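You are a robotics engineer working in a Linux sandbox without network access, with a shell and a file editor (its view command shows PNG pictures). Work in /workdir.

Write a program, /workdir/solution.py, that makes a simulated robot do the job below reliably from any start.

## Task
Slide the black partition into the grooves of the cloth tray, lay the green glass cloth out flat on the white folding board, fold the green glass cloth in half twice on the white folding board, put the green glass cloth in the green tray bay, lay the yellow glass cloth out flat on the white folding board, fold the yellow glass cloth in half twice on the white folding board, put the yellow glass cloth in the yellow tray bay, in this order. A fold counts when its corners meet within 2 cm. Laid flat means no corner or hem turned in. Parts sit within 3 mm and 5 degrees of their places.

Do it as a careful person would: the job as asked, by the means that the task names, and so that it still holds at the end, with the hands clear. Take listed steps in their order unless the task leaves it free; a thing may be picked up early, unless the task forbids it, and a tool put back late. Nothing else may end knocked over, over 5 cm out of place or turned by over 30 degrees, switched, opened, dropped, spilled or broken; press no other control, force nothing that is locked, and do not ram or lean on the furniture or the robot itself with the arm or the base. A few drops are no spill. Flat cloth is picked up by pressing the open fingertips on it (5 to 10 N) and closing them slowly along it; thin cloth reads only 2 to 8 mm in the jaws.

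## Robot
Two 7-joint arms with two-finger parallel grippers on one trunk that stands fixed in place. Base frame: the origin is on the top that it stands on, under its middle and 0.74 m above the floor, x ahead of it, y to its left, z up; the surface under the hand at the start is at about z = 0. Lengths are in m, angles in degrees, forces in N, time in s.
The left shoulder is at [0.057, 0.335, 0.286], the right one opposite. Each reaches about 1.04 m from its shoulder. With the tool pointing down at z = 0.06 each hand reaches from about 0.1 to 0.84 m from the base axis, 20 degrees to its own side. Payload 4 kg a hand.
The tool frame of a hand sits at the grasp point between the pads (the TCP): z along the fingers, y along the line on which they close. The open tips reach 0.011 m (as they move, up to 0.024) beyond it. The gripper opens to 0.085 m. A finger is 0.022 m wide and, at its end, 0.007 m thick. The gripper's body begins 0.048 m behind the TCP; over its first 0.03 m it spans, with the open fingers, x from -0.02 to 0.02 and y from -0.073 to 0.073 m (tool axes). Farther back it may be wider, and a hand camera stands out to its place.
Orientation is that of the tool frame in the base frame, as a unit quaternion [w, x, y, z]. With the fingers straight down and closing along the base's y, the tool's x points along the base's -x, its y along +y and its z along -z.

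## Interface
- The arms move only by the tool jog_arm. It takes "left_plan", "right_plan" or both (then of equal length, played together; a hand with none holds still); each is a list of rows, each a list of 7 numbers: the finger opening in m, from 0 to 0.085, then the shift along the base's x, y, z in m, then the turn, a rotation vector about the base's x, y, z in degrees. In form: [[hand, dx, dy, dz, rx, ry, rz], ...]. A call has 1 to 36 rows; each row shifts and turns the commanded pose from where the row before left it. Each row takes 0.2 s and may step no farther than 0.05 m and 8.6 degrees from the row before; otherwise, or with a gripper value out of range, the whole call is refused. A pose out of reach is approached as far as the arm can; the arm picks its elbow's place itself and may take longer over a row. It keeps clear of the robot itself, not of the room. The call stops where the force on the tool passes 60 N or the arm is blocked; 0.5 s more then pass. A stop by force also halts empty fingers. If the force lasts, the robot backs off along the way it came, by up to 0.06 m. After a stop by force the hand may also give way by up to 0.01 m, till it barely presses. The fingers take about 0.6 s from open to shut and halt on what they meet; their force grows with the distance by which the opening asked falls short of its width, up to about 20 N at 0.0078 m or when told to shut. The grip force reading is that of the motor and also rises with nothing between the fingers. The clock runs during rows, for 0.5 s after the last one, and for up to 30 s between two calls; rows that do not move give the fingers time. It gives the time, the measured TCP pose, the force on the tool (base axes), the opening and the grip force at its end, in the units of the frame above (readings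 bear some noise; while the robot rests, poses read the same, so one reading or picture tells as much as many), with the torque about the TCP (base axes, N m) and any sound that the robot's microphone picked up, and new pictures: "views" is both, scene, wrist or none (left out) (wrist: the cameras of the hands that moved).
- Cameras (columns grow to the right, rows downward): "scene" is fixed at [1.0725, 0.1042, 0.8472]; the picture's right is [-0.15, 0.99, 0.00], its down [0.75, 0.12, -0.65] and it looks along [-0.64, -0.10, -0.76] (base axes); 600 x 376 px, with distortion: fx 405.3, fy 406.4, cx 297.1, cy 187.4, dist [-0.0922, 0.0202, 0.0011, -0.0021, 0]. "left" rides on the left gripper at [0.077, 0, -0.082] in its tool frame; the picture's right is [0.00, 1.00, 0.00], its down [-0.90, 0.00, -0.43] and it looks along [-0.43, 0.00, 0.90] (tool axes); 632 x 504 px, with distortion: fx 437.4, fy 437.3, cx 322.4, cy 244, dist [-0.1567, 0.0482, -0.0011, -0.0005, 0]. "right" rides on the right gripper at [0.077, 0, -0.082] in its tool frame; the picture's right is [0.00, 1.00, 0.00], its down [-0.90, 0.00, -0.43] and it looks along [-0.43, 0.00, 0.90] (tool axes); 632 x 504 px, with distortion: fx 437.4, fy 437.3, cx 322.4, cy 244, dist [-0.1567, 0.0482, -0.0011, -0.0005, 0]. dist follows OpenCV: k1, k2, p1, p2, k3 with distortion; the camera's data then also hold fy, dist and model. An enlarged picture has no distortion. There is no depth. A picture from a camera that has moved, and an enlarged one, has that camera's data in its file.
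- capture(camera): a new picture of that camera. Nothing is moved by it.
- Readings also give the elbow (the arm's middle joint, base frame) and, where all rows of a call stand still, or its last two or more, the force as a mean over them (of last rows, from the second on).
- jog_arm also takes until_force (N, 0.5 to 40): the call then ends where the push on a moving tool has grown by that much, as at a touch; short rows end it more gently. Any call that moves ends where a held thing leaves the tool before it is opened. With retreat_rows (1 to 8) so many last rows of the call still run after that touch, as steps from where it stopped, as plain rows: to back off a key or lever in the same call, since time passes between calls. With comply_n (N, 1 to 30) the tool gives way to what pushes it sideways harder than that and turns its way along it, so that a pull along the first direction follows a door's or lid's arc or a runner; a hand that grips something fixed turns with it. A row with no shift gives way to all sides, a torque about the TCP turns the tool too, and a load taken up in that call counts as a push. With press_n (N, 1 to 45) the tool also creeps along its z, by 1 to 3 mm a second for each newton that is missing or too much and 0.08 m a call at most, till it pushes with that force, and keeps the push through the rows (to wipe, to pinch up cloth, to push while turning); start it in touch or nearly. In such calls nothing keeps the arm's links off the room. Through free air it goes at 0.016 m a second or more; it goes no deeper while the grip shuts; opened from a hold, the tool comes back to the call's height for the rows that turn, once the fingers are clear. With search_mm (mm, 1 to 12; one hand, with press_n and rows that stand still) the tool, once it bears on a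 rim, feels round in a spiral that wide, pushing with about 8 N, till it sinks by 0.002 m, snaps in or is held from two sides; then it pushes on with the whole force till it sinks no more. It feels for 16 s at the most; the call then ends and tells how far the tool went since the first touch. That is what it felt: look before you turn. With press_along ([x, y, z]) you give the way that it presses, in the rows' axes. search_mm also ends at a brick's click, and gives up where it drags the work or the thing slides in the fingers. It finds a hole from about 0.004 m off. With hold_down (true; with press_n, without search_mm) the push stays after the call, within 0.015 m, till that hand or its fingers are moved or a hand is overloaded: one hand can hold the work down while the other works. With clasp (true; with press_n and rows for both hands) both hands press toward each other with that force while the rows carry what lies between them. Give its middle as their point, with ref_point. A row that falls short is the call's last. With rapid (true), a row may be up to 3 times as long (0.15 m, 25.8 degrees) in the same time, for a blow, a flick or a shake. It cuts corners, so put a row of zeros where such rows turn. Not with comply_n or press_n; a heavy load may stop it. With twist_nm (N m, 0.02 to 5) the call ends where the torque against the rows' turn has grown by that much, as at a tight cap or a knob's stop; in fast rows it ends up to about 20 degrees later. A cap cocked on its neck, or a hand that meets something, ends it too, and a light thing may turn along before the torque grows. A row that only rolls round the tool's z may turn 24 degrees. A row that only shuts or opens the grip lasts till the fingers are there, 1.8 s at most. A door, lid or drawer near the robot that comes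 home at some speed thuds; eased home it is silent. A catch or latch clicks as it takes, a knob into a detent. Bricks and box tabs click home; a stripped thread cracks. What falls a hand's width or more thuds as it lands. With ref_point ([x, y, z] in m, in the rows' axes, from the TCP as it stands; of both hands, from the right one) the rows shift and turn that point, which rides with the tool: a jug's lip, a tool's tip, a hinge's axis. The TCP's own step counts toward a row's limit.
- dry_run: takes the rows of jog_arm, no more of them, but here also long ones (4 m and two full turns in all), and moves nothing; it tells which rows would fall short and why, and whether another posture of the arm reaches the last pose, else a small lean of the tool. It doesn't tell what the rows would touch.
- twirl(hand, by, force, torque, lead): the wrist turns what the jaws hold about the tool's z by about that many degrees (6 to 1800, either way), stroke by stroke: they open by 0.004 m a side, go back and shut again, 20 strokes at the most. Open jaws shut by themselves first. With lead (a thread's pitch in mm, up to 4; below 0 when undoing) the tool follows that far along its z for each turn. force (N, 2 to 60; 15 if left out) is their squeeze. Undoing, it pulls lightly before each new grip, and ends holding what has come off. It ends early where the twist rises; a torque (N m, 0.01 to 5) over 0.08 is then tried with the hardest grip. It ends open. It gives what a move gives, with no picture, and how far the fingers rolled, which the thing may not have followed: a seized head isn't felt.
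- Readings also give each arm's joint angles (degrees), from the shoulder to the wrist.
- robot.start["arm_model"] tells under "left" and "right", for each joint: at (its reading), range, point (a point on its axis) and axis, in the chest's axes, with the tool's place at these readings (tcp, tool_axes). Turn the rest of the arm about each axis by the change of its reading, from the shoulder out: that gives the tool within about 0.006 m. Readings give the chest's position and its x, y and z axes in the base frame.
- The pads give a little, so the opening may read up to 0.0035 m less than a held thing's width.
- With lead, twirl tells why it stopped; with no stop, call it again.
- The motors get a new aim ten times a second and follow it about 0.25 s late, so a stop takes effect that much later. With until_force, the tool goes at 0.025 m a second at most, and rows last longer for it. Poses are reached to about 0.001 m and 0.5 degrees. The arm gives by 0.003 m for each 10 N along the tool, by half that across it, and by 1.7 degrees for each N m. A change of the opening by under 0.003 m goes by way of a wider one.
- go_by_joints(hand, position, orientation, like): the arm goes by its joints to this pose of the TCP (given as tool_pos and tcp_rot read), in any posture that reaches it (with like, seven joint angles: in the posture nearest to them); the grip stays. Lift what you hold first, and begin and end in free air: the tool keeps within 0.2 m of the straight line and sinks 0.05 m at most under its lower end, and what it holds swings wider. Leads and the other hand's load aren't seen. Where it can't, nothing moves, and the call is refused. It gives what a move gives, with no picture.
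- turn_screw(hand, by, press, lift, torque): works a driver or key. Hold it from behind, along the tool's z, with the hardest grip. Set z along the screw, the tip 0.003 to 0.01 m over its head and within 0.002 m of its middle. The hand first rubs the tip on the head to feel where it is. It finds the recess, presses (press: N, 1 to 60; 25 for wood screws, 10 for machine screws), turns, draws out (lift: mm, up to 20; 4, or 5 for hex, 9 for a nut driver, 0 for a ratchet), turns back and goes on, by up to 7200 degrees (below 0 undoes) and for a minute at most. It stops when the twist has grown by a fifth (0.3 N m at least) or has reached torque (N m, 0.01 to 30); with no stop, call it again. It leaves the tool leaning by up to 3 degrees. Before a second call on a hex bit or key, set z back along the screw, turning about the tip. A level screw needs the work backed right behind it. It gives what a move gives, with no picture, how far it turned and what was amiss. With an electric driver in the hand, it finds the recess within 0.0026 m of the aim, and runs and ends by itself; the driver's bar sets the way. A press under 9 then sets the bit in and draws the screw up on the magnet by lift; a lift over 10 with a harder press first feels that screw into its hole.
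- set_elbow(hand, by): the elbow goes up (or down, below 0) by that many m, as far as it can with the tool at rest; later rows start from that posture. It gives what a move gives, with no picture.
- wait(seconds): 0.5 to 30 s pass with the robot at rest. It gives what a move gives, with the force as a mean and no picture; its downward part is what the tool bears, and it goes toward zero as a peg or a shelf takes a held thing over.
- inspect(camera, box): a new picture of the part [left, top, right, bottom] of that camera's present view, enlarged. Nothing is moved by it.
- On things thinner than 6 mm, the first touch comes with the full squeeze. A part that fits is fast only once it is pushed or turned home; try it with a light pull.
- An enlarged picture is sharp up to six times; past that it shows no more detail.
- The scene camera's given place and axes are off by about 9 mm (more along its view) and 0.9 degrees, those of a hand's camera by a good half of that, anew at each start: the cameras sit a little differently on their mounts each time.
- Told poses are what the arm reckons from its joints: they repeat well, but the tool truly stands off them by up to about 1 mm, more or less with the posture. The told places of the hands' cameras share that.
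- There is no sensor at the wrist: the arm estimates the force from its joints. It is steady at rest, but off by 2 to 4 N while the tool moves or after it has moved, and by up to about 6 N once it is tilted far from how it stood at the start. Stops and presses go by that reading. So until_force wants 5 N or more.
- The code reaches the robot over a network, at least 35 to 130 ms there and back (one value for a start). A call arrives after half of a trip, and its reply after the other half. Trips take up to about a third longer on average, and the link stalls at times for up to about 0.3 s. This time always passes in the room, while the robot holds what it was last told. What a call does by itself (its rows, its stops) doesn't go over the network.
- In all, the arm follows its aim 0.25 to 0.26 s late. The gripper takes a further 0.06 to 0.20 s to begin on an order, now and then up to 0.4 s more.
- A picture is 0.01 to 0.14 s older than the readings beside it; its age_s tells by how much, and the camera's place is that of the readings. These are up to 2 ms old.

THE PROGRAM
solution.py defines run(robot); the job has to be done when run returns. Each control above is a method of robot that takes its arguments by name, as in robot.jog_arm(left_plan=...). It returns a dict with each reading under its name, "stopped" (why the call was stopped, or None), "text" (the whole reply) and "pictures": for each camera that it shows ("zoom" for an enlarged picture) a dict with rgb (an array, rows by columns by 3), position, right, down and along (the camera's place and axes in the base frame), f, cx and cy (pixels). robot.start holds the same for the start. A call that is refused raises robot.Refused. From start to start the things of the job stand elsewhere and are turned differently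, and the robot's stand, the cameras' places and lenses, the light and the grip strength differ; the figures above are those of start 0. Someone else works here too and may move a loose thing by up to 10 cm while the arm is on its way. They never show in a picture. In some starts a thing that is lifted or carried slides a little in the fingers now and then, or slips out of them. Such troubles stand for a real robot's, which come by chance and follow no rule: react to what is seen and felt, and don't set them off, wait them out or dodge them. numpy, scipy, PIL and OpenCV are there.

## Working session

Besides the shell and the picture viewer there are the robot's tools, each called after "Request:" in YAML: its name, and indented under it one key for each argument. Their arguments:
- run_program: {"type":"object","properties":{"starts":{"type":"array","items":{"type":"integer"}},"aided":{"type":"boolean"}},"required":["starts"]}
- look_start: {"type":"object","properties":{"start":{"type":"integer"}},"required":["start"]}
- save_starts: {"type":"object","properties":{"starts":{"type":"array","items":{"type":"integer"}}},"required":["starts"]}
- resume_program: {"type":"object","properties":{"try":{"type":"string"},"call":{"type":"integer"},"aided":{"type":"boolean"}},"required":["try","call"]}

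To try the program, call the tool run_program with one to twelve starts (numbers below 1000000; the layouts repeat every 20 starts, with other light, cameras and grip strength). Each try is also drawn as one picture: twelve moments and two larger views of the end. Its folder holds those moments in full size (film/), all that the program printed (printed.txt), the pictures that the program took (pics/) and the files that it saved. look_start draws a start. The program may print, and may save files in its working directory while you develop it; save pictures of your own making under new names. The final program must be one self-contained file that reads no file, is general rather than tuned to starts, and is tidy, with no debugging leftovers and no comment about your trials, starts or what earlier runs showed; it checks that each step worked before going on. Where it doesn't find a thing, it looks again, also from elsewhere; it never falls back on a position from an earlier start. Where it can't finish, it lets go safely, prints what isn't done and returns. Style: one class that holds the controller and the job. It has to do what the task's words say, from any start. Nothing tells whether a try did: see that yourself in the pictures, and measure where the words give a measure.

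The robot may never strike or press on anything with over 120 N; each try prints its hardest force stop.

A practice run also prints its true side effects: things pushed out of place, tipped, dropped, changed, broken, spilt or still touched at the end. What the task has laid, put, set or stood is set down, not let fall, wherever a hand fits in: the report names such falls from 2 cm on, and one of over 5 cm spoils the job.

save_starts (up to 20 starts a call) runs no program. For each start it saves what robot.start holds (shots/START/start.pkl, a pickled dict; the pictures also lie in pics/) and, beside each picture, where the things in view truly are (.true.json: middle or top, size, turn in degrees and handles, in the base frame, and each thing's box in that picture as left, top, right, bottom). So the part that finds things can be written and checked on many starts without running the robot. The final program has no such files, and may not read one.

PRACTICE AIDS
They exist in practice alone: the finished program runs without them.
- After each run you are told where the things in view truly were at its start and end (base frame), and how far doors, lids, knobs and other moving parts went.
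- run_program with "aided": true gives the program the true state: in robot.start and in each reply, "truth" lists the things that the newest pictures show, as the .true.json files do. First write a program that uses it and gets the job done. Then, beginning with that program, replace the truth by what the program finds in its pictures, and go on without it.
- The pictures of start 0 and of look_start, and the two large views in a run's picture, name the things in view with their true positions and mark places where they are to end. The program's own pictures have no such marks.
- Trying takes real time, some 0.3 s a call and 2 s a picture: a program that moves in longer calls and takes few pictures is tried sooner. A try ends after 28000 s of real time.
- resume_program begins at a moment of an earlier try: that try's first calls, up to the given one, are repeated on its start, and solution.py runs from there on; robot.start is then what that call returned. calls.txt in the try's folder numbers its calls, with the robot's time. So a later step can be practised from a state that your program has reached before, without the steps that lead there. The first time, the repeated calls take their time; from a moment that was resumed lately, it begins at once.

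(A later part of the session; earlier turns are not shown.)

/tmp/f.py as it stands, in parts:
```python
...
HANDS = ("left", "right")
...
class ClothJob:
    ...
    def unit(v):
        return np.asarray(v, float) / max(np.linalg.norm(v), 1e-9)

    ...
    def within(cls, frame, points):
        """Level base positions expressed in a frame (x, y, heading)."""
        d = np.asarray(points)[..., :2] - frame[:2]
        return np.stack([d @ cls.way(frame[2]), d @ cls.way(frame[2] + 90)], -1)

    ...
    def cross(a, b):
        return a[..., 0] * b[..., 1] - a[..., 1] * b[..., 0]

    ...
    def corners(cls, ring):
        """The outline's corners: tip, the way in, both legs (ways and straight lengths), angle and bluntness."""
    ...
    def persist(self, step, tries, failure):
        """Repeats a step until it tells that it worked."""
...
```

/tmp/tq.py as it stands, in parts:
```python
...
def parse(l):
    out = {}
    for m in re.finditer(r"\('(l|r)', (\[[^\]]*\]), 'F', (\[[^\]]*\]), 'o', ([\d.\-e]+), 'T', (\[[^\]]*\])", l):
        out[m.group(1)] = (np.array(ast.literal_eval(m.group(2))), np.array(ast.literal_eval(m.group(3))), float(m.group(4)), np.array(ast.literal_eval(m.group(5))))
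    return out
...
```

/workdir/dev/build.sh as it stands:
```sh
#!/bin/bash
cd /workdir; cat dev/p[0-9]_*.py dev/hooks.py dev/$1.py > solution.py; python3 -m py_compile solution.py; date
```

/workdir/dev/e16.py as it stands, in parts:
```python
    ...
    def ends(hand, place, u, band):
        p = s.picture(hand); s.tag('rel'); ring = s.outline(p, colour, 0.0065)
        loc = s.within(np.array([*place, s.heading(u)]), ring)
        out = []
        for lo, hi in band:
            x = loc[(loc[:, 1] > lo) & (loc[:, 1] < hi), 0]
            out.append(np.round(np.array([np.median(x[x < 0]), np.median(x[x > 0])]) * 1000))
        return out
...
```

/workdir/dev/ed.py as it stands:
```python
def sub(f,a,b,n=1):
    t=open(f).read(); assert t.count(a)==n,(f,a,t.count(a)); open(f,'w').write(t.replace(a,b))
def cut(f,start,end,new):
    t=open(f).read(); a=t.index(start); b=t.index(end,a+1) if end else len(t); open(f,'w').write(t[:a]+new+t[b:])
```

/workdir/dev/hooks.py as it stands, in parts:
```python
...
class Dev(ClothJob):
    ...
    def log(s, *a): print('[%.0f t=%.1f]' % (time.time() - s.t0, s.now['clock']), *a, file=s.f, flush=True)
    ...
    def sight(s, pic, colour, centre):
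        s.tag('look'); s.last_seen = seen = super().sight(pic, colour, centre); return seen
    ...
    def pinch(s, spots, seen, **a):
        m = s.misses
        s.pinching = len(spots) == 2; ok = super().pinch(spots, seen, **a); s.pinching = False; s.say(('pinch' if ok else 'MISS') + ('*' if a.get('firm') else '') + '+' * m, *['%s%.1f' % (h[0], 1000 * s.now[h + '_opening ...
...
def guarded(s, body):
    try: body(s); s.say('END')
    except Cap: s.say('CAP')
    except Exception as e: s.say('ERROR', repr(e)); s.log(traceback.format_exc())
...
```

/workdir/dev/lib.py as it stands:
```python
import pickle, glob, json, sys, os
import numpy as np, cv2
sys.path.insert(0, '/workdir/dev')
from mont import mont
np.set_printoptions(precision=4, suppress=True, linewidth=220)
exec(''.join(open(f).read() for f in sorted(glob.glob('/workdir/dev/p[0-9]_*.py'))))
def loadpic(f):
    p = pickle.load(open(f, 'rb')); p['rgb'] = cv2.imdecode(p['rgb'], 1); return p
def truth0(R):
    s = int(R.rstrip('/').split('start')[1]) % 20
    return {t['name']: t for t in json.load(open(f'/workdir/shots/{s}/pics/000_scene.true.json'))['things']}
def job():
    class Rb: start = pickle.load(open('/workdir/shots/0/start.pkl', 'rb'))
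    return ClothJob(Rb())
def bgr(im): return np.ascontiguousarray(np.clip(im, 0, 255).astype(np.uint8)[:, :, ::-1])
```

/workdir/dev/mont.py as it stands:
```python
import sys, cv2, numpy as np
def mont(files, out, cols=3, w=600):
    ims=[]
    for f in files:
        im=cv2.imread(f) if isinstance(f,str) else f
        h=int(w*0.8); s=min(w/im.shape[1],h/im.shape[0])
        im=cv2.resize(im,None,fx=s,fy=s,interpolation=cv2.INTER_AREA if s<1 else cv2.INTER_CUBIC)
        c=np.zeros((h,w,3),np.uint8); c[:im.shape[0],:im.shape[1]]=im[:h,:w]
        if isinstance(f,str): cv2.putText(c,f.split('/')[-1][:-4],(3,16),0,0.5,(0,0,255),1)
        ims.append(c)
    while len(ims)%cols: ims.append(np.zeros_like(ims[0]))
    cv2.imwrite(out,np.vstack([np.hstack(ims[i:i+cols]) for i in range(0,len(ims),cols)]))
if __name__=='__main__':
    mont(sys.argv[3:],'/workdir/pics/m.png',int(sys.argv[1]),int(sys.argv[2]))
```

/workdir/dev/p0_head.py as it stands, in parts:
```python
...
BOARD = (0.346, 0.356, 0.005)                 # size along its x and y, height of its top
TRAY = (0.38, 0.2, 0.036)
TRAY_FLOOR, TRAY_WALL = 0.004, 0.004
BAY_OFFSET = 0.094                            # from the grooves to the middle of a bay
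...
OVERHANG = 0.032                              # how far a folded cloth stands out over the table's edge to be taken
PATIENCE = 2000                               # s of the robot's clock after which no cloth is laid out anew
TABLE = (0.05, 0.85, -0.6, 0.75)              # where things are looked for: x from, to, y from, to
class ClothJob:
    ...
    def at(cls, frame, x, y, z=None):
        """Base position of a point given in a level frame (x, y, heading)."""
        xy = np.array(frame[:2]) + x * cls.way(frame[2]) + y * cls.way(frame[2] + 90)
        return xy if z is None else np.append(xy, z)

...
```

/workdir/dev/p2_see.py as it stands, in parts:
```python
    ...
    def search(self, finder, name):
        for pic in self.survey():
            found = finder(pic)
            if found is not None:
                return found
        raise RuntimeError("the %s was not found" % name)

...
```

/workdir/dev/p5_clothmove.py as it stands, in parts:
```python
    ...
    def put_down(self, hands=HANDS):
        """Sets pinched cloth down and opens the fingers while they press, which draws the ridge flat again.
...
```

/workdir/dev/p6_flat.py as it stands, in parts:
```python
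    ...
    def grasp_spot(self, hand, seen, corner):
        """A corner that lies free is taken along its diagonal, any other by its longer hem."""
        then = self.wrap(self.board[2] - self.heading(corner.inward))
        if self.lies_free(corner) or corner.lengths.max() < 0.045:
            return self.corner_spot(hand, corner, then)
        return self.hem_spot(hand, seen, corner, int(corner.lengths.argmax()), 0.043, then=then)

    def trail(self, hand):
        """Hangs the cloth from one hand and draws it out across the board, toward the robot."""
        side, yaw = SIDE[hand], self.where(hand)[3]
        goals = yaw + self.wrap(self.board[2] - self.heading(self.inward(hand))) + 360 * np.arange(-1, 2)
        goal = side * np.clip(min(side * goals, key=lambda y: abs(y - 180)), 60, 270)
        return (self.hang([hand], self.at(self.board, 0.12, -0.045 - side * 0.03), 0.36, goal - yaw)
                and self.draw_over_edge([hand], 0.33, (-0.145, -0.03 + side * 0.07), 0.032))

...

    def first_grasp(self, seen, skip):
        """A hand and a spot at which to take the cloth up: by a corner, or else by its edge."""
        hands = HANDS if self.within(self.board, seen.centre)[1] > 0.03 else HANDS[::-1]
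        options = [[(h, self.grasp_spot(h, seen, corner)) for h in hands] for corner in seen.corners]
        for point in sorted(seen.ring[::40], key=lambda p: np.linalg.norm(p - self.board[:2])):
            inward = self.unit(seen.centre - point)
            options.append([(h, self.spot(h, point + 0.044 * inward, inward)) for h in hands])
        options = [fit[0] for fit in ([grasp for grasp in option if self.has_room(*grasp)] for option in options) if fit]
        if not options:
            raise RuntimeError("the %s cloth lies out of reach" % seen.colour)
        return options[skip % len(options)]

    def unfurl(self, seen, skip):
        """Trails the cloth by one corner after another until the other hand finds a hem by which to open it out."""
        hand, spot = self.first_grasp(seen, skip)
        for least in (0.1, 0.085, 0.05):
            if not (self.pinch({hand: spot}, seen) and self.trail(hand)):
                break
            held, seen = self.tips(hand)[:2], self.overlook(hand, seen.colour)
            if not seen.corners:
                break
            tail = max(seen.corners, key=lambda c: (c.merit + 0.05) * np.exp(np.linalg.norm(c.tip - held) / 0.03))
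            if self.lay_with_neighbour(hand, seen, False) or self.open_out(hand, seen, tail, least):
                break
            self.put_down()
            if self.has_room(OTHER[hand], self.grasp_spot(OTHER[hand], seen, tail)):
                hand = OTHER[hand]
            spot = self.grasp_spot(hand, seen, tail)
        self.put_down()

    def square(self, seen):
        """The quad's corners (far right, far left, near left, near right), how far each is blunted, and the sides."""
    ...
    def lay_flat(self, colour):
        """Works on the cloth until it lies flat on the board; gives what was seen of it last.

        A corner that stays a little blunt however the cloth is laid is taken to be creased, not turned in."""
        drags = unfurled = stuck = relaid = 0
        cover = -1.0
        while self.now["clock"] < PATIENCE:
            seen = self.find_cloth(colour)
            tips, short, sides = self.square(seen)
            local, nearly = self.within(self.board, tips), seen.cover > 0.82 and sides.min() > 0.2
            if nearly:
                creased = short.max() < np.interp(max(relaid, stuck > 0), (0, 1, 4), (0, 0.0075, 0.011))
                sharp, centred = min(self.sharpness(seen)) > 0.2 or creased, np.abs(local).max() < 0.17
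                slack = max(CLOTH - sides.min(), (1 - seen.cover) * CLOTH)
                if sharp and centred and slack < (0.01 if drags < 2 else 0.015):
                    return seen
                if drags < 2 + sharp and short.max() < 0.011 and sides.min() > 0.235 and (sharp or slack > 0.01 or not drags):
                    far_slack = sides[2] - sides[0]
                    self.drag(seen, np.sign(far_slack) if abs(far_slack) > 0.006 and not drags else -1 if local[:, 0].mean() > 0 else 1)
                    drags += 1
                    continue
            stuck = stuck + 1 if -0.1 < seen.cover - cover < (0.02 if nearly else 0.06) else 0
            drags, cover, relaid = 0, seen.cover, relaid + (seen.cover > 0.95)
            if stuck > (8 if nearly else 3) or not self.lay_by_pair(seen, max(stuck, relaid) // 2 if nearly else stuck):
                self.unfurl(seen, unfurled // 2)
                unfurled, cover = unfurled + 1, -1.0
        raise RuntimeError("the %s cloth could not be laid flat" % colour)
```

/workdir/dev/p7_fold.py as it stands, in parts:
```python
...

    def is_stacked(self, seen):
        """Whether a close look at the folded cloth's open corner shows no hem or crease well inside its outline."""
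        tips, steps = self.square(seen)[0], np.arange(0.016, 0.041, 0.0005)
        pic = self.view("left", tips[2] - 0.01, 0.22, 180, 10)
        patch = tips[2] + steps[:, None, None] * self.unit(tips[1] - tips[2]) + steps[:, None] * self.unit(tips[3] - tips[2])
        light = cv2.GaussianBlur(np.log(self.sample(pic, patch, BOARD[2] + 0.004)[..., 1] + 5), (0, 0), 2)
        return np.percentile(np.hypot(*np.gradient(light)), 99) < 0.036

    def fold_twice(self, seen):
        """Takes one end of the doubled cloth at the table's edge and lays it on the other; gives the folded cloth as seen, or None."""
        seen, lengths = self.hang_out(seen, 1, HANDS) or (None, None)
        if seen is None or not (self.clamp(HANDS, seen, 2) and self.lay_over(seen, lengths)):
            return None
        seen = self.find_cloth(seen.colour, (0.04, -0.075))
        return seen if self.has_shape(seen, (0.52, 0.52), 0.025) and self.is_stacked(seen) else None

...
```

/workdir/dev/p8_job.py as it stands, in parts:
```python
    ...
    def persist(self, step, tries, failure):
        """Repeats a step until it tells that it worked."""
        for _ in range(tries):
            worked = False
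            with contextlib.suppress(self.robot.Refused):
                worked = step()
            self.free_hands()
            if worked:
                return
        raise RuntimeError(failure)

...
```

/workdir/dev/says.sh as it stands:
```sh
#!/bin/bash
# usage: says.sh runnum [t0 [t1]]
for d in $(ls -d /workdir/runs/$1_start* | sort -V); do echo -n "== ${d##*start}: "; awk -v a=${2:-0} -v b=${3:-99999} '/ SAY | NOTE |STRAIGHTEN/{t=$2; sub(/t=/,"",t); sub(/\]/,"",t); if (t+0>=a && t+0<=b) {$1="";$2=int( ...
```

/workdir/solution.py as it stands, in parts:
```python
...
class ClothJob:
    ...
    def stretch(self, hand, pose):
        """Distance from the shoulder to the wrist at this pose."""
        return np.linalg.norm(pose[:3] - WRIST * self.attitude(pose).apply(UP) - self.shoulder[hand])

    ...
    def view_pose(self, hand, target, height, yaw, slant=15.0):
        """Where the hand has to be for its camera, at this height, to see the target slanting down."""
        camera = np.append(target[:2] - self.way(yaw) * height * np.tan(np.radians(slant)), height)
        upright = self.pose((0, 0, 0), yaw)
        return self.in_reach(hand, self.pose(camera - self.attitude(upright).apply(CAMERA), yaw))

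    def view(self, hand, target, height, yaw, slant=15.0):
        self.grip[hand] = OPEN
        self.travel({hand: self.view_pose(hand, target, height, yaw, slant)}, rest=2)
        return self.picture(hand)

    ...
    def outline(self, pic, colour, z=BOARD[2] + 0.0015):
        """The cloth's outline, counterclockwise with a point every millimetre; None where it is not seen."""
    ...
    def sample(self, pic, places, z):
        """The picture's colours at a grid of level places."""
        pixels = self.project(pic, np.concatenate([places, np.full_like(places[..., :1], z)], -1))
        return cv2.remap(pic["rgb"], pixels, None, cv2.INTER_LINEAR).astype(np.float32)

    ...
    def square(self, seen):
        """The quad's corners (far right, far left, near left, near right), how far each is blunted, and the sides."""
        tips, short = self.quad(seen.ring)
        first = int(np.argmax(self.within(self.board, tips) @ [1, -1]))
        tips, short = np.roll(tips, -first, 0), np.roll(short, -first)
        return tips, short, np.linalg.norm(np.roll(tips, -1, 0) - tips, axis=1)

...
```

View /workdir/pics/m.png

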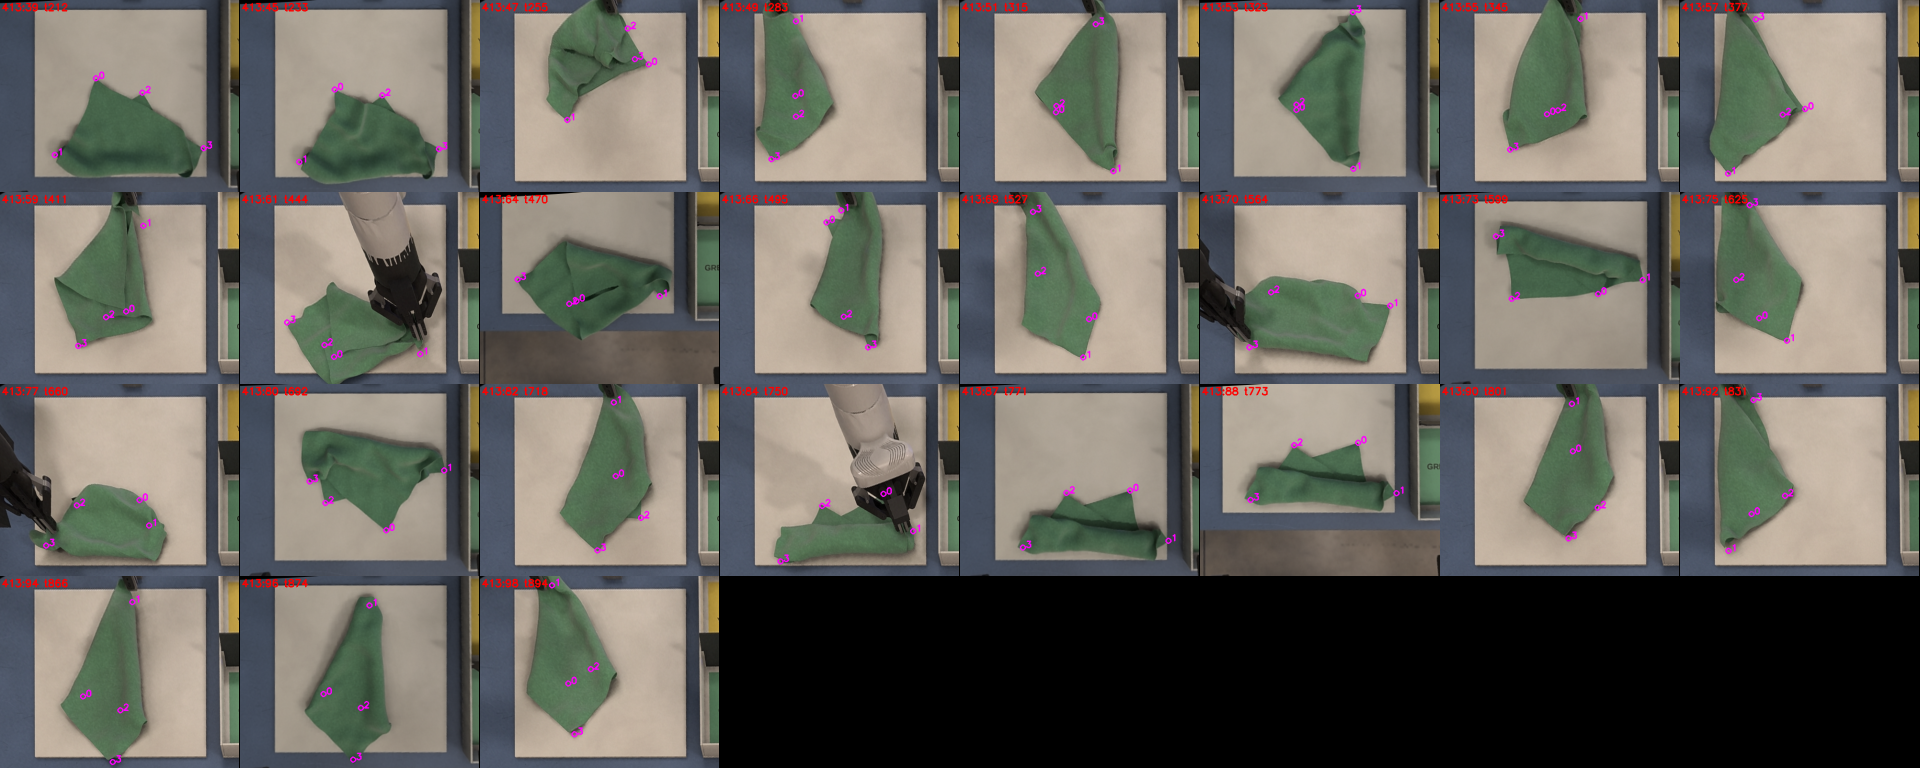

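```bash
cd /workdir/dev; cat > /tmp/c7.py <<'E'
from lib import *
import glob, re
J = job()
for R in sorted(glob.glob('/workdir/runs/06[13]_start*')):
    look = None; L = open(R + '/log.txt').readlines(); out = []
    for i, l in enumerate(L):
        if 'TAG look' in l: look = int(l.split()[-1])
        m = re.search(r't=([\d.]+)\] SAY ([gy]) ([\d.]+)/', l)
        if not m or not 0.3 < float(m[3]) < 0.8: continue
        nxt = next((x for x in L[i + 1:] if ' SAY ' in x and 'STRAIGHT' not in x), '')
        if not re.search(r'SAY (pinch|MISS)\S* [lr][\d.]+$', nxt.strip()): continue
        p = loadpic(R + '/p%03d.pkl' % look); J.board, J.tray = p['board'], p['tray']; colour = {'g': 'green', 'y': 'yellow'}[m[2]]
        seen = J.sight(p, colour, J.board[:2]); t = [t for t in p['truth'] or [] if t['name'].startswith(colour + ' glass')]
        if not seen or not t or np.abs(J.within(J.board, seen.centre)).max() > 0.16: continue
        C = np.array(t[0]['own_corners'])[:, :2]; ring = seen.ring[::5]
        a, b = ring[list(np.unravel_index(np.linalg.norm(ring[:, None] - ring, axis=2).argmax(), (len(ring),) * 2))]
        desc = []
        for c in seen.corners[:5]:
            d = np.linalg.norm(C - c.tip, axis=1); desc.append('%s:%.2f/%d' % (d.argmin() if d.min() < 0.015 else '-', c.merit, 1000 * abs(J.cross(c.tip - a, J.unit(b - a)))))
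        print(R[-3:], m[1], m[2], m[3], 'D%d' % (1000 * np.linalg.norm(a - b)), ' '.join(desc))
E
PYTHONPATH=.:$PYTHONPATH python3 /tmp/c7.py
```

```text
404 424.2 y 0.40 D294 -:0.99/1 -:0.93/2 -:0.43/110 0:0.39/74
404 481.4 y 0.37 D294 -:0.84/152 0:0.81/3 2:0.57/21 -:0.36/5 -:0.04/37
407 443.3 y 0.49 D262 2:0.96/1 0:0.52/82 1:0.43/151 -:0.22/36 -:0.01/40
408 154.0 g 0.60 D291 3:0.99/140 1:0.66/128 -:0.49/1 2:0.01/6
408 271.4 g 0.44 D261 1:0.44/88 2:0.43/155 -:0.37/0 3:0.33/23 -:0.06/90
410 521.6 y 0.55 D280 1:0.91/144 -:0.68/11 2:0.48/27 -:0.39/7 3:0.38/117
411 255.9 g 0.63 D285 -:0.71/1 -:0.37/167 -:0.25/95 -:0.03/2 -:0.01/80
411 437.2 g 0.41 D345 3:0.99/1 1:0.81/1 -:0.12/126 -:0.01/40
411 577.5 g 0.40 D303 3:0.63/4 -:0.14/58 1:0.14/2 -:0.07/73 -:0.06/66
411 688.1 g 0.47 D341 1:0.74/1 2:0.46/94 -:0.41/66 0:0.38/68 3:0.22/0
411 840.9 g 0.68 D304 -:0.98/140 1:0.91/0 2:0.23/150
411 897.0 g 0.39 D283 2:0.47/43 0:0.33/5 1:0.25/48 -:0.15/35 -:0.06/121
413 233.4 g 0.46 D286 2:0.69/123 3:0.51/4 1:0.41/3 0:0.14/145 1:0.08/13
413 323.0 g 0.44 D323 -:0.79/154 1:0.71/2 3:0.35/1 -:0.01/27
413 470.0 g 0.49 D319 3:0.55/0 1:0.41/46 -:0.38/3 -:0.14/76 -:0.07/130
413 598.7 g 0.39 D314 2:0.99/115 1:0.75/3 -:0.52/23 -:0.50/34 0:0.49/58
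413 691.5 g 0.47 D303 0:0.87/150 2:0.86/120 1:0.64/2 -:0.46/16 3:0.06/87
413 772.9 g 0.35 D312 0:0.95/106 2:0.85/103 3:0.77/0 1:0.65/0 -:0.51/36
413 873.7 g 0.45 D346 3:0.80/0 -:0.28/113 -:0.14/1 -:0.13/28 -:0.05/69
```

```bash
cd /workdir/dev; cat > /tmp/x.py <<'E'
from ed import *
cut('p6_flat.py', '    def first_grasp(', '        for point in sorted(', '''    def first_grasp(self, seen, skip, anew):
        """A hand and a spot at which to take the cloth up: by a corner, or else by its edge.

        Taken up anew, it is rather taken by a corner off its long axis, along which it hung before."""
        hands = HANDS if self.within(self.board, seen.centre)[1] > 0.03 else HANDS[::-1]
        a, b = max(itertools.combinations(seen.ring[::10], 2), key=lambda ends: np.linalg.norm(ends[0] - ends[1]))
        corners = sorted(seen.corners, key=lambda c: -c.merit * (1.8 if anew and abs(self.cross(c.tip - a, self.unit(b - a))) > 0.05 else 1))
        options = [[(h, self.grasp_spot(h, seen, corner)) for h in hands] for corner in corners]
''')
cut('p6_flat.py', '    def unfurl(', '            held, seen = self.tips', '''    def unfurl(self, seen, hand, spot):
        """Trails the cloth by one corner after another until the other hand finds a hem by which to open it out.

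        Tells whether the cloth could be trailed at all."""
        trailed = False
        for least in (0.1, 0.085, 0.05):
            if not (self.pinch({hand: spot}, seen) and self.trail(hand)):
                break
            trailed = True
''')
sub('p6_flat.py', '''            spot = self.grasp_spot(hand, seen, tail)
        self.put_down()
''', '''            spot = self.grasp_spot(hand, seen, tail)
        self.put_down()
        return trailed
''')
sub('p6_flat.py', '''                self.unfurl(seen, unfurled // 2)
                unfurled, cover = unfurled + 1, -1.0
''', '''                trailed = self.unfurl(seen, *self.first_grasp(seen, balked // 2, unfurled))
                balked, unfurled, cover = 0 if trailed else balked + 1, unfurled or trailed, -1.0
''')
sub('p6_flat.py', '''        drags = unfurled = stuck = relaid = 0
        cover = -1.0
''', '''        drags = stuck = relaid = balked = 0
        cover, unfurled = -1.0, False
''')
E
PYTHONPATH=. python3 /tmp/x.py; sed -n '/def first_grasp/,/def square/p' p6_flat.py; sed -n '/def lay_flat/,$p' p6_flat.py
cat > e30.py <<'E'
def run(robot):
    def body(s):
        s.persist(s.calibrate, 3, 'calib'); s.persist(s.fit_partition, 6, 'partition')
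    s = Dev(robot); s.cap = 215; guarded(s, body)
E
cat > /tmp/t.py <<'E'
from lib import *
J = job(); p = loadpic('/workdir/runs/063_start413/p%03d.pkl' % 80); J.board, J.tray, J.stand = p['board'], p['tray'], p['stand']
seen = J.sight(p, 'green', J.board[:2]); print(J.first_grasp(seen, 0, True), J.first_grasp(seen, 1, False))
E
PYTHONPATH=.:$PYTHONPATH python3 /tmp/t.py; ./build.sh e30
```

```text
    def first_grasp(self, seen, skip, anew):
        """A hand and a spot at which to take the cloth up: by a corner, or else by its edge.

        Taken up anew, it is rather taken by a corner off its long axis, along which it hung before."""
        hands = HANDS if self.within(self.board, seen.centre)[1] > 0.03 else HANDS[::-1]
        a, b = max(itertools.combinations(seen.ring[::10], 2), key=lambda ends: np.linalg.norm(ends[0] - ends[1]))
        corners = sorted(seen.corners, key=lambda c: -c.merit * (1.8 if anew and abs(self.cross(c.tip - a, self.unit(b - a))) > 0.05 else 1))
        options = [[(h, self.grasp_spot(h, seen, corner)) for h in hands] for corner in corners]
        for point in sorted(seen.ring[::40], key=lambda p: np.linalg.norm(p - self.board[:2])):
            inward = self.unit(seen.centre - point)
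            options.append([(h, self.spot(h, point + 0.044 * inward, inward)) for h in hands])
        options = [fit[0] for fit in ([grasp for grasp in option if self.has_room(*grasp)] for option in options) if fit]
        if not options:
            raise RuntimeError("the %s cloth lies out of reach" % seen.colour)
        return options[skip % len(options)]

    def unfurl(self, seen, hand, spot):
        """Trails the cloth by one corner after another until the other hand finds a hem by which to open it out.

        Tells whether the cloth could be trailed at all."""
        trailed = False
        for least in (0.1, 0.085, 0.05):
            if not (self.pinch({hand: spot}, seen) and self.trail(hand)):
                break
            trailed = True
            held, seen = self.tips(hand)[:2], self.overlook(hand, seen.colour)
            if not seen.corners:
                break
            tail = max(seen.corners, key=lambda c: (c.merit + 0.05) * np.exp(np.linalg.norm(c.tip - held) / 0.03))
            if self.lay_with_neighbour(hand, seen, False) or self.open_out(hand, seen, tail, least):
                break
            self.put_down()
            if self.has_room(OTHER[hand], self.grasp_spot(OTHER[hand], seen, tail)):
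                hand = OTHER[hand]
            spot = self.grasp_spot(hand, seen, tail)
        self.put_down()
        return trailed

    def square(self, seen):
    def lay_flat(self, colour):
        """Works on the cloth until it lies flat on the board; gives what was seen of it last.

        A corner that stays a little blunt however the cloth is laid is taken to be creased, not turned in."""
        drags = stuck = relaid = balked = 0
        cover, unfurled = -1.0, False
        while self.now["clock"] < PATIENCE:
            seen = self.find_cloth(colour)
            tips, short, sides = self.square(seen)
            local, nearly = self.within(self.board, tips), seen.cover > 0.82 and sides.min() > 0.2
            if nearly:
                creased = short.max() < np.interp(max(relaid, stuck > 0), (0, 1, 4), (0, 0.0075, 0.011))
                sharp, centred = min(self.sharpness(seen)) > 0.2 or creased, np.abs(local).max() < 0.17
                slack = max(CLOTH - sides.min(), (1 - seen.cover) * CLOTH)
                if sharp and centred and slack < (0.01 if drags < 2 else 0.015):
                    return seen
                if drags < 2 + sharp and short.max() < 0.011 and sides.min() > 0.235 and (sharp or slack > 0.01 or not drags):
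                    far_slack = sides[2] - sides[0]
                    self.drag(seen, np.sign(far_slack) if abs(far_slack) > 0.006 and not drags else -1 if local[:, 0].mean() > 0 else 1)
                    drags += 1
                    continue
            stuck = stuck + 1 if -0.1 < seen.cover - cover < (0.02 if nearly else 0.06) else 0
            drags, cover, relaid = 0, seen.cover, relaid + (seen.cover > 0.95)
            if stuck > (8 if nearly else 3) or not self.lay_by_pair(seen, max(stuck, relaid) // 2 if nearly else stuck):
                trailed = self.unfurl(seen, *self.first_grasp(seen, balked // 2, unfurled))
                balked, unfurled, cover = 0 if trailed else balked + 1, unfurled or trailed, -1.0
        raise RuntimeError("the %s cloth could not be laid flat" % colour)

('left', namespace(place=array([0.6102, 0.1336]), yaw=np.float64(140.04967866033113), stay=array([-0.6421, -0.7666]))) ('right', namespace(place=array([0.5459, 0.0289]), yaw=np.float64(-61.42792680767451), stay=array([-0.8782, -0.4783])))
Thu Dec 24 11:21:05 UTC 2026
```

Request:
run_program:
  starts: [405,415,319,203,104,408]
  aided: true

```text
start 405: the program ran to its end; ended at 109 s after 65 calls; force stops 0; side effects: none; picture: runs/064_start405/film.png
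truly, at the start (base frame, m): partition middle [0.22, 0.18, 0.03], turned 90.0 degrees; green glass cloth middle [0.483, -0.175, 0.016], its own corners [[0.478, -0.198, 0.001], [0.587, -0.149, 0.001], [0.475, -0.174, 0.003], [0.466, -0.165, 0.003]], 36% lying open; white folding board top [0.435, 0.155, 0.005], turned 90.0 degrees; green tray bay top [0.514, 0.465, 0.004], turned 90.0 degrees; yellow glass cloth middle [0.215, -0.153, 0.014], its own corners [[0.126, -0.147, 0.003], [0.226, -0.081, 0.001], [0.148, -0.211, 0.001], [0.114, -0.133, 0.001]], 30% lying open; yellow tray bay top [0.326, 0.465, 0.004], turned 90.0 degrees; cloth tray middle [0.42, 0.465, 0.018], turned 90.0 degrees
truly, at the end (base frame, m): partition middle [0.421, 0.467, 0.034], turned 90.0 degrees; green glass cloth middle [0.483, -0.175, 0.016], its own corners [[0.478, -0.198, 0.001], [0.587, -0.149, 0.001], [0.475, -0.174, 0.003], [0.466, -0.165, 0.003]], 36% lying open; white folding board top [0.435, 0.155, 0.005], turned 90.0 degrees; green tray bay top [0.514, 0.466, 0.004], turned 90.0 degrees; yellow glass cloth middle [0.215, -0.153, 0.014], its own corners [[0.126, -0.147, 0.003], [0.226, -0.081, 0.001], [0.148, -0.211, 0.001], [0.114, -0.133, 0.001]], 30% lying open; yellow tray bay top [0.326, 0.466, 0.004], turned 90.0 degrees; cloth tray middle [0.42, 0.466, 0.018], turned 90.0 degrees

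start 415: the program ran to its end; ended at 154 s after 89 calls; force stops 0; side effects: none; picture: runs/064_start415/film.png
truly, at the start (base frame, m): partition middle [0.32, 0.13, 0.03], turned 90.0 degrees; green glass cloth middle [0.563, -0.236, 0.016], its own corners [[0.556, -0.258, 0.001], [0.67, -0.222, 0.001], [0.555, -0.234, 0.003], [0.547, -0.223, 0.003]], 35% lying open; white folding board top [0.535, 0.105, 0.005], turned 90.0 degrees; green tray bay top [0.614, 0.415, 0.004], turned 90.0 degrees; yellow glass cloth middle [0.372, -0.217, 0.014], its own corners [[0.291, -0.181, 0.003], [0.407, -0.152, 0.001], [0.29, -0.249, 0.001], [0.284, -0.164, 0.001]], 30% lying open; yellow tray bay top [0.426, 0.415, 0.004], turned 90.0 degrees; cloth tray middle [0.52, 0.415, 0.018], turned 90.0 degrees
truly, at the end (base frame, m): partition middle [0.52, 0.414, 0.034], turned 90.0 degrees; green glass cloth middle [0.563, -0.236, 0.016], its own corners [[0.556, -0.258, 0.001], [0.67, -0.222, 0.001], [0.555, -0.234, 0.003], [0.547, -0.223, 0.003]], 35% lying open; white folding board top [0.535, 0.105, 0.005], turned 90.0 degrees; green tray bay top [0.614, 0.415, 0.004], turned 90.0 degrees; yellow glass cloth middle [0.372, -0.217, 0.014], its own corners [[0.291, -0.181, 0.003], [0.407, -0.152, 0.001], [0.29, -0.249, 0.001], [0.284, -0.164, 0.001]], 30% lying open; yellow tray bay top [0.426, 0.415, 0.004], turned 90.0 degrees; cloth tray middle [0.52, 0.415, 0.018], turned 90.0 degrees

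start 319: the program ran to its end; ended at 186 s after 112 calls; force stops 0; side effects: none; picture: runs/064_start319/film.png
truly, at the start (base frame, m): partition middle [0.27, 0.13, 0.03], turned 90.0 degrees; green glass cloth middle [0.546, -0.236, 0.016], its own corners [[0.542, -0.258, 0.001], [0.65, -0.207, 0.001], [0.538, -0.235, 0.004], [0.529, -0.226, 0.003]], 35% lying open; white folding board top [0.485, 0.105, 0.005], turned 90.0 degrees; green tray bay top [0.564, 0.415, 0.004], turned 90.0 degrees; yellow glass cloth middle [0.278, -0.24, 0.014], its own corners [[0.19, -0.232, 0.003], [0.292, -0.168, 0.001], [0.211, -0.297, 0.001], [0.178, -0.219, 0.001]], 30% lying open; yellow tray bay top [0.376, 0.415, 0.004], turned 90.0 degrees; cloth tray middle [0.47, 0.415, 0.018], turned 90.0 degrees
truly, at the end (base frame, m): partition middle [0.471, 0.417, 0.034], turned 90.0 degrees; green glass cloth middle [0.546, -0.236, 0.016], its own corners [[0.542, -0.258, 0.001], [0.65, -0.207, 0.001], [0.538, -0.235, 0.004], [0.529, -0.226, 0.003]], 35% lying open; white folding board top [0.485, 0.105, 0.005], turned 90.0 degrees; green tray bay top [0.565, 0.418, 0.004], turned 90.0 degrees; yellow glass cloth middle [0.278, -0.24, 0.014], its own corners [[0.19, -0.232, 0.003], [0.292, -0.168, 0.001], [0.211, -0.297, 0.001], [0.178, -0.219, 0.001]], 30% lying open; yellow tray bay top [0.377, 0.417, 0.004], turned 90.0 degrees; cloth tray middle [0.471, 0.418, 0.018], turned 90.0 degrees

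start 203: the program ran to its end; ended at 156 s after 95 calls; force stops 0; side effects: none; picture: runs/064_start203/film.png
truly, at the start (base frame, m): partition middle [0.32, 0.13, 0.03], turned 90.0 degrees; green glass cloth middle [0.593, -0.24, 0.016], its own corners [[0.581, -0.26, 0.001], [0.7, -0.25, 0.001], [0.585, -0.237, 0.003], [0.58, -0.225, 0.003]], 36% lying open; white folding board top [0.535, 0.105, 0.005], turned 90.0 degrees; green tray bay top [0.614, 0.415, 0.004], turned 90.0 degrees; yellow glass cloth middle [0.347, -0.16, 0.014], its own corners [[0.267, -0.122, 0.003], [0.385, -0.097, 0.001], [0.263, -0.19, 0.001], [0.261, -0.105, 0.001]], 30% lying open; yellow tray bay top [0.426, 0.415, 0.004], turned 90.0 degrees; cloth tray middle [0.52, 0.415, 0.018], turned 90.0 degrees
truly, at the end (base frame, m): partition middle [0.521, 0.415, 0.034], turned 90.0 degrees; green glass cloth middle [0.593, -0.24, 0.016], its own corners [[0.581, -0.26, 0.001], [0.7, -0.25, 0.001], [0.585, -0.237, 0.003], [0.58, -0.225, 0.003]], 36% lying open; white folding board top [0.535, 0.105, 0.005], turned 90.0 degrees; green tray bay top [0.614, 0.415, 0.004], turned 90.0 degrees; yellow glass cloth middle [0.347, -0.16, 0.014], its own corners [[0.267, -0.122, 0.003], [0.385, -0.097, 0.001], [0.263, -0.19, 0.001], [0.261, -0.105, 0.001]], 30% lying open; yellow tray bay top [0.426, 0.415, 0.004], turned 90.0 degrees; cloth tray middle [0.52, 0.415, 0.018], turned 90.0 degrees

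start 104: the program ran to its end; ended at 100 s after 64 calls; force stops 0; side effects: none; picture: runs/064_start104/film.png
truly, at the start (base frame, m): partition middle [0.32, 0.13, 0.03], turned 90.0 degrees; green glass cloth middle [0.584, -0.223, 0.016], its own corners [[0.578, -0.245, 0.001], [0.691, -0.205, 0.001], [0.576, -0.222, 0.003], [0.568, -0.211, 0.003]], 35% lying open; white folding board top [0.535, 0.105, 0.005], turned 90.0 degrees; green tray bay top [0.614, 0.415, 0.004], turned 90.0 degrees; yellow glass cloth middle [0.319, -0.218, 0.014], its own corners [[0.232, -0.206, 0.003], [0.336, -0.148, 0.001], [0.249, -0.271, 0.001], [0.221, -0.192, 0.001]], 30% lying open; yellow tray bay top [0.426, 0.415, 0.004], turned 90.0 degrees; cloth tray middle [0.52, 0.415, 0.018], turned 90.0 degrees
truly, at the end (base frame, m): partition middle [0.52, 0.415, 0.034], turned 90.0 degrees; green glass cloth middle [0.584, -0.223, 0.016], its own corners [[0.578, -0.245, 0.001], [0.691, -0.205, 0.001], [0.576, -0.222, 0.003], [0.568, -0.211, 0.003]], 35% lying open; white folding board top [0.535, 0.105, 0.005], turned 90.0 degrees; green tray bay top [0.614, 0.415, 0.004], turned 90.0 degrees; yellow glass cloth middle [0.319, -0.218, 0.014], its own corners [[0.232, -0.206, 0.003], [0.336, -0.148, 0.001], [0.249, -0.271, 0.001], [0.221, -0.192, 0.001]], 30% lying open; yellow tray bay top [0.426, 0.415, 0.004], turned 90.0 degrees; cloth tray middle [0.52, 0.415, 0.018], turned 90.0 degrees

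start 408: the program ran to its end; ended at 100 s after 65 calls; force stops 0; side effects: none; picture: runs/064_start408/film.png
truly, at the start (base frame, m): partition middle [0.32, 0.13, 0.03], turned 90.0 degrees; green glass cloth middle [0.581, -0.248, 0.016], its own corners [[0.572, -0.269, 0.001], [0.688, -0.24, 0.001], [0.573, -0.246, 0.003], [0.566, -0.235, 0.003]], 36% lying open; white folding board top [0.535, 0.105, 0.005], turned 90.0 degrees; green tray bay top [0.614, 0.415, 0.004], turned 90.0 degrees; yellow glass cloth middle [0.372, -0.216, 0.014], its own corners [[0.291, -0.181, 0.003], [0.407, -0.152, 0.001], [0.29, -0.248, 0.001], [0.284, -0.164, 0.001]], 30% lying open; yellow tray bay top [0.426, 0.415, 0.004], turned 90.0 degrees; cloth tray middle [0.52, 0.415, 0.018], turned 90.0 degrees
truly, at the end (base frame, m): partition middle [0.521, 0.415, 0.034], turned 90.0 degrees; green glass cloth middle [0.581, -0.248, 0.016], its own corners [[0.572, -0.269, 0.001], [0.688, -0.24, 0.001], [0.573, -0.246, 0.003], [0.566, -0.235, 0.003]], 36% lying open; white folding board top [0.535, 0.105, 0.005], turned 90.0 degrees; green tray bay top [0.614, 0.415, 0.004], turned 90.0 degrees; yellow glass cloth middle [0.372, -0.216, 0.014], its own corners [[0.291, -0.181, 0.003], [0.407, -0.152, 0.001], [0.29, -0.248, 0.001], [0.284, -0.164, 0.001]], 30% lying open; yellow tray bay top [0.426, 0.415, 0.004], turned 90.0 degrees; cloth tray middle [0.52, 0.415, 0.018], turned 90.0 degrees
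```

```bash
cd /workdir/dev; ./says.sh 064 40 300 | sed 's/NOTE \[.stopped in row [0-9]* (\(left\|right\) hand): the force[^;]*;//g' | cut -c1-1500; for s in 405 415 319 203 104 408; do tail -1 /workdir/runs/064_start$s/log.txt; python3 - <<E
import re
h=[];t=[]
for l in open('/workdir/runs/064_start$s/log.txt'):
    m=re.match(r'\[\d+ t=([\d.]+)\] fit \[(.*)\] ([\d.]+)',l)
    if m:
        n=len(m[2].split())
        if n==5 and float(m[3])>0.5: h.append('%d:%s %s'%(float(m[1]),m[3],' '.join(m[2].split()[:3])))
        if n==3: t.append('%d:%s'%(float(m[1]),m[3]))
print('  hold',h[:12],'tray',t[:14])
E
done
```

```text
== 104:  49 calib True board [-0.3 -1. ] tray [-0.2 -1.1] edge 0.213 overseen True; 66 plate [0.3194 0.129 0.0305] standing 0.85 [0.32, 0.13, 0.03]; 92 slid True 0.0029; 99 partition True [0.52, 0.415, 0.034]; 99 END;
== 203:  53 calib True board [ 0.1 -1.1] tray [ 0.1 -1.3] edge 0.213 overseen True; 69 plate [ 0.3198 0.129 -0.0711] standing 0.86 [0.32, 0.13, 0.03]; 81 NOTE ['stopped in row 8 (left hand): the held thing left the tool']; 81 partition False [0.381, 0.131, 0.007]; 99 plate [0.3803 0.1293 0.0507] tilt 0 0.95 [0.381, 0.131, 0.007]; 103 STRAIGHTEN go_ l; 149 slid True 0.0026; 156 partition True [0.521, 0.415, 0.034]; 156 END;
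== 319:  51 calib True board [-0.3 -0.9] tray [-0.6 -0.3] edge 0.213 overseen True; 69 plate [ 0.2696 0.1302 -0.1345] standing 0.84 [0.27, 0.13, 0.03]; 91 NOTE ['stopped in row 12 (left hand): the held thing left the tool']; 91 slid False 0.0; 100 partition False [0.48, 0.232, 0.051]; 124 STRAIGHTEN set l; 152 plate [ 0.4796 0.2318 -0.9037] standing 0.98 [0.48, 0.232, 0.051]; 179 slid True 0.0029; 186 partition True [0.471, 0.417, 0.034]; 186 END;
== 405:  59 calib True board [0.1 1.1] tray [-0.8 0.5] edge 0.213 overseen True; 75 plate [0.22 0.1799 0.0822] standing 0.84 [0.22, 0.18, 0.03]; 102 slid True 0.0032; 109 partition True [0.421, 0.467, 0.034]; 109 END;
== 408:  49 calib True board [0.3 0.6] tray [0.4 0.1] edge 0.213 overseen True; 66 plate [ 0.3201 0.13 -0.1586] standing 0.83 [0.32, 0.13, 0.03]; 92 slid True 0.0029; 99 partition True [0.521, 0.415, 0.034]; 99 END;
== 415:  52 calib True board [-0.4 -0.8] tray [-0.2 -0.7] edge 0.213 overseen True; 68 plate [ 0.3198 0.1294 -0.0372] standing 0.84 [0.32, 0.13, 0.03]; 81 NOTE ['stopped in row 11 (left hand): the held thing left the tool']; 81 partition False [0.451, 0.13, 0.007]; 93 plate [ 0.4506 0.1291 -2.6176] tilt 1 1.0 [0.451, 0.13, 0.007]; 97 STRAIGHTEN go_ l; 146 slid True 0.0027; 153 partition True [0.52, 0.414, 0.034]; 153 END;
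[184 t=109.2] SAY END
  hold ['95:0.98 0.0009 -0.0007 -0.2999'] tray ['61:1.0', '95:0.82', '98:1.0']
[246 t=153.7] SAY END
  hold ['138:0.96 -0.0013 0.0002 0.2895'] tray ['54:0.84', '86:0.84', '138:0.65', '142:0.97']
[300 t=186.1] SAY END
  hold ['88:0.96 -0.0026 0.0018 -0.1518', '171:0.96 -0.0024 0.0014 10.2093'] tray ['54:0.86', '88:0.92', '106:0.84', '171:0.92', '175:0.96']
[256 t=156.2] SAY END
  hold ['142:0.98 0.0032 -0.003 -0.616'] tray ['55:1.0', '85:1.0', '142:0.92', '145:1.0']
[169 t=99.5] SAY END
  hold ['84:0.96 -0.0001 0.0014 0.0521'] tray ['52:0.81', '84:0.91', '88:0.99']
[180 t=99.7] SAY END
  hold ['84:0.96 0. 0.0017 -0.4503'] tray ['52:0.74', '84:0.53', '84:0.53', '89:0.87']
```

```bash
cd /workdir/dev; cat > /tmp/x.py <<'E'
from ed import *
cut('p7_fold.py', '    def is_stacked(', '    def fold_twice(', '''    def is_stacked(self, seen):
        """Whether a close look at the folded cloth's open corner shows no hem or crease well inside its outline.

        What may be the edge of the hand's shadow is looked at from another side too."""
        def even(pic):
            light = cv2.GaussianBlur(np.log(self.sample(pic, patch, BOARD[2] + 0.004)[..., 1] + 5), (0, 0), 2)
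            grain, steepest = np.percentile(np.hypot(*np.gradient(light)), (50, 99))
            return steepest < max(0.036, 3.5 * grain)

        tips, steps = self.square(seen)[0], np.arange(0.016, 0.041, 0.0005)
        patch = tips[2] + steps[:, None, None] * self.unit(tips[1] - tips[2]) + steps[:, None] * self.unit(tips[3] - tips[2])
        return any(even(self.view("left", patch.mean((0, 1)), 0.22, yaw, slant)) for yaw, slant in ((180, 4), (90, 12)))

''')
sub('p8_job.py', '''        """Repeats a step until it tells that it worked."""''', '''        """Repeats a step until it tells that it worked; a refused call or an outline that makes no sense is a failed go."""''')
sub('p8_job.py', 'contextlib.suppress(self.robot.Refused)', 'contextlib.suppress(self.robot.Refused, ValueError, IndexError)')
sub('p0_head.py', 'PATIENCE = 2000 ', 'PATIENCE = 2400 ')
E
PYTHONPATH=. python3 /tmp/x.py
cat > /tmp/c8.py <<'E'
from lib import *
import glob
J = job()
for R in sorted(glob.glob('/workdir/runs/063_start40[4-8]')):
    gap = None; look = None
    for l in open(R + '/log.txt'):
        if 'SAY fold2' in l: gap = int(l.split('max')[1].split()[0])
        if 'TAG look' in l: look = int(l.split()[-1])
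        if 'TAG wholefold2' in l:
            p = loadpic(R + '/p%03d.pkl' % int(l.split()[-1])); q = loadpic(R + '/p%03d.pkl' % look); J.board, J.tray = p['board'], p['tray']
            seen = min((s for s in (J.sight(q, c, J.board[:2]) for c in ('green', 'yellow')) if s), key=lambda s: np.linalg.norm(s.centre - J.at(J.board, 0.04, -0.075)))
            poses = []
            J.view = lambda *a: (poses.append((J.view_pose(*a).round(3), round(J.stretch('left', J.view_pose(*a)), 2))), p)[1]
            print(R[-3:], gap, J.is_stacked(seen), poses)
E
PYTHONPATH=.:$PYTHONPATH python3 /tmp/c8.py
cd /workdir; cat dev/p[0-9]_*.py dev/run_final.txt > solution.py; python3 -m py_compile solution.py; wc solution.py; awk 'length > 150' solution.py | wc -l; python3 - <<'E'
import ast, re
src = open('/workdir/solution.py').read(); t = ast.parse(src)
cls = [n for n in t.body if isinstance(n, ast.ClassDef)][0]
names = [f.name for f in cls.body if isinstance(f, ast.FunctionDef)]
print('unused methods', [n for n in names if len(re.findall(r'\.%s\b' % n, src)) == 0])
attrs = set(re.findall(r'(?:self|cls)\.(\w+)', src)); print('unknown', [a for a in attrs if a not in names and not re.search(r'self\.%s\b[^=\n]*=' % a, src)])
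consts = re.findall(r'^([A-Z_, ]+) = ', src, re.M); print('unused consts', [c for cs in consts for c in cs.replace(' ', '').split(',') if len(re.findall(r'\b%s\b' % c, src)) < 2])
import builtins, symtable
def walk(s):
    for c in s.get_children():
        for y in c.get_symbols():
            if y.is_global() and not hasattr(builtins, y.get_name()) and y.get_name() not in top: print('undefined', c.get_name(), y.get_name())
        walk(c)
st = symtable.symtable(src, 'x', 'exec'); top = {y.get_name() for y in st.get_symbols()}; walk(st)
E
tail -12 solution.py; cp solution.py dev/final_a.txt
```

```text
404 11 True [(array([  0.465,   0.082,   0.138, 180.   ,   0.   ,   0.   ]), np.float64(0.51))]
404 27 False [(array([  0.463,   0.078,   0.138, 180.   ,   0.   ,   0.   ]), np.float64(0.51)), (array([ 0.524,  0.109,  0.138, 90.   ,  0.   ,  0.   ]), np.float64(0.54))]
406 16 True [(array([  0.412,   0.136,   0.138, 180.   ,   0.   ,   0.   ]), np.float64(0.44))]
406 11 True [(array([  0.414,   0.127,   0.138, 180.   ,   0.   ,   0.   ]), np.float64(0.44))]
407 17 True [(array([  0.456,   0.076,   0.138, 180.   ,   0.   ,   0.   ]), np.float64(0.5))]
408 9 True [(array([  0.468,   0.074,   0.138, 180.   ,   0.   ,   0.   ]), np.float64(0.51))]
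408 20 True [(array([  0.462,   0.076,   0.138, 180.   ,   0.   ,   0.   ]), np.float64(0.51))]
 1553 10965 91868 solution.py
0
unused methods ['__init__']
unknown []
unused consts ['TRAY_WALL']
                self.do_cloth(colour)
            left.clear()
        except RuntimeError as trouble:
            print("Stopped: %s." % trouble)
        finally:
            self.free_hands()
            self.park()
            print("Not done: %s." % ", ".join(left) if left else "The partition is fitted and both cloths lie folded in their bays.")


def run(robot):
    ClothJob(robot).work()
```

```bash
cd /workdir; sed -i 's/^TRAY_FLOOR, TRAY_WALL = 0.004, 0.004/TRAY_FLOOR = 0.004/' dev/p0_head.py; grep -n TRAY_WALL dev/*.py | head -3; cat dev/p[0-9]_*.py dev/run_final.txt > solution.py; python3 -m py_compile solution.py; cp solution.py dev/final_a.txt; sed -n 25,40p solution.py
```

```text
dev/sol_e26.py:28:TRAY_FLOOR, TRAY_WALL = 0.004, 0.004
GIVE = 0.0003                                 # m for each N along the tool

BOARD = (0.346, 0.356, 0.005)                 # size along its x and y, height of its top
TRAY = (0.38, 0.2, 0.036)
TRAY_FLOOR = 0.004
BAY_OFFSET = 0.094                            # from the grooves to the middle of a bay
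LABEL = (0.16, 0.17)                          # the coloured floor of a bay
PARTITION = (0.003, 0.19, 0.06)
STAND = (0.03, 0.04)
CLOTH = 0.274                                 # side of a cloth
BITE = 0.052                                  # opening from which cloth is pinched up
OVERHANG = 0.032                              # how far a folded cloth stands out over the table's edge to be taken
PATIENCE = 2400                               # s of the robot's clock after which no cloth is laid out anew
TABLE = (0.05, 0.85, -0.6, 0.75)              # where things are looked for: x from, to, y from, to
```

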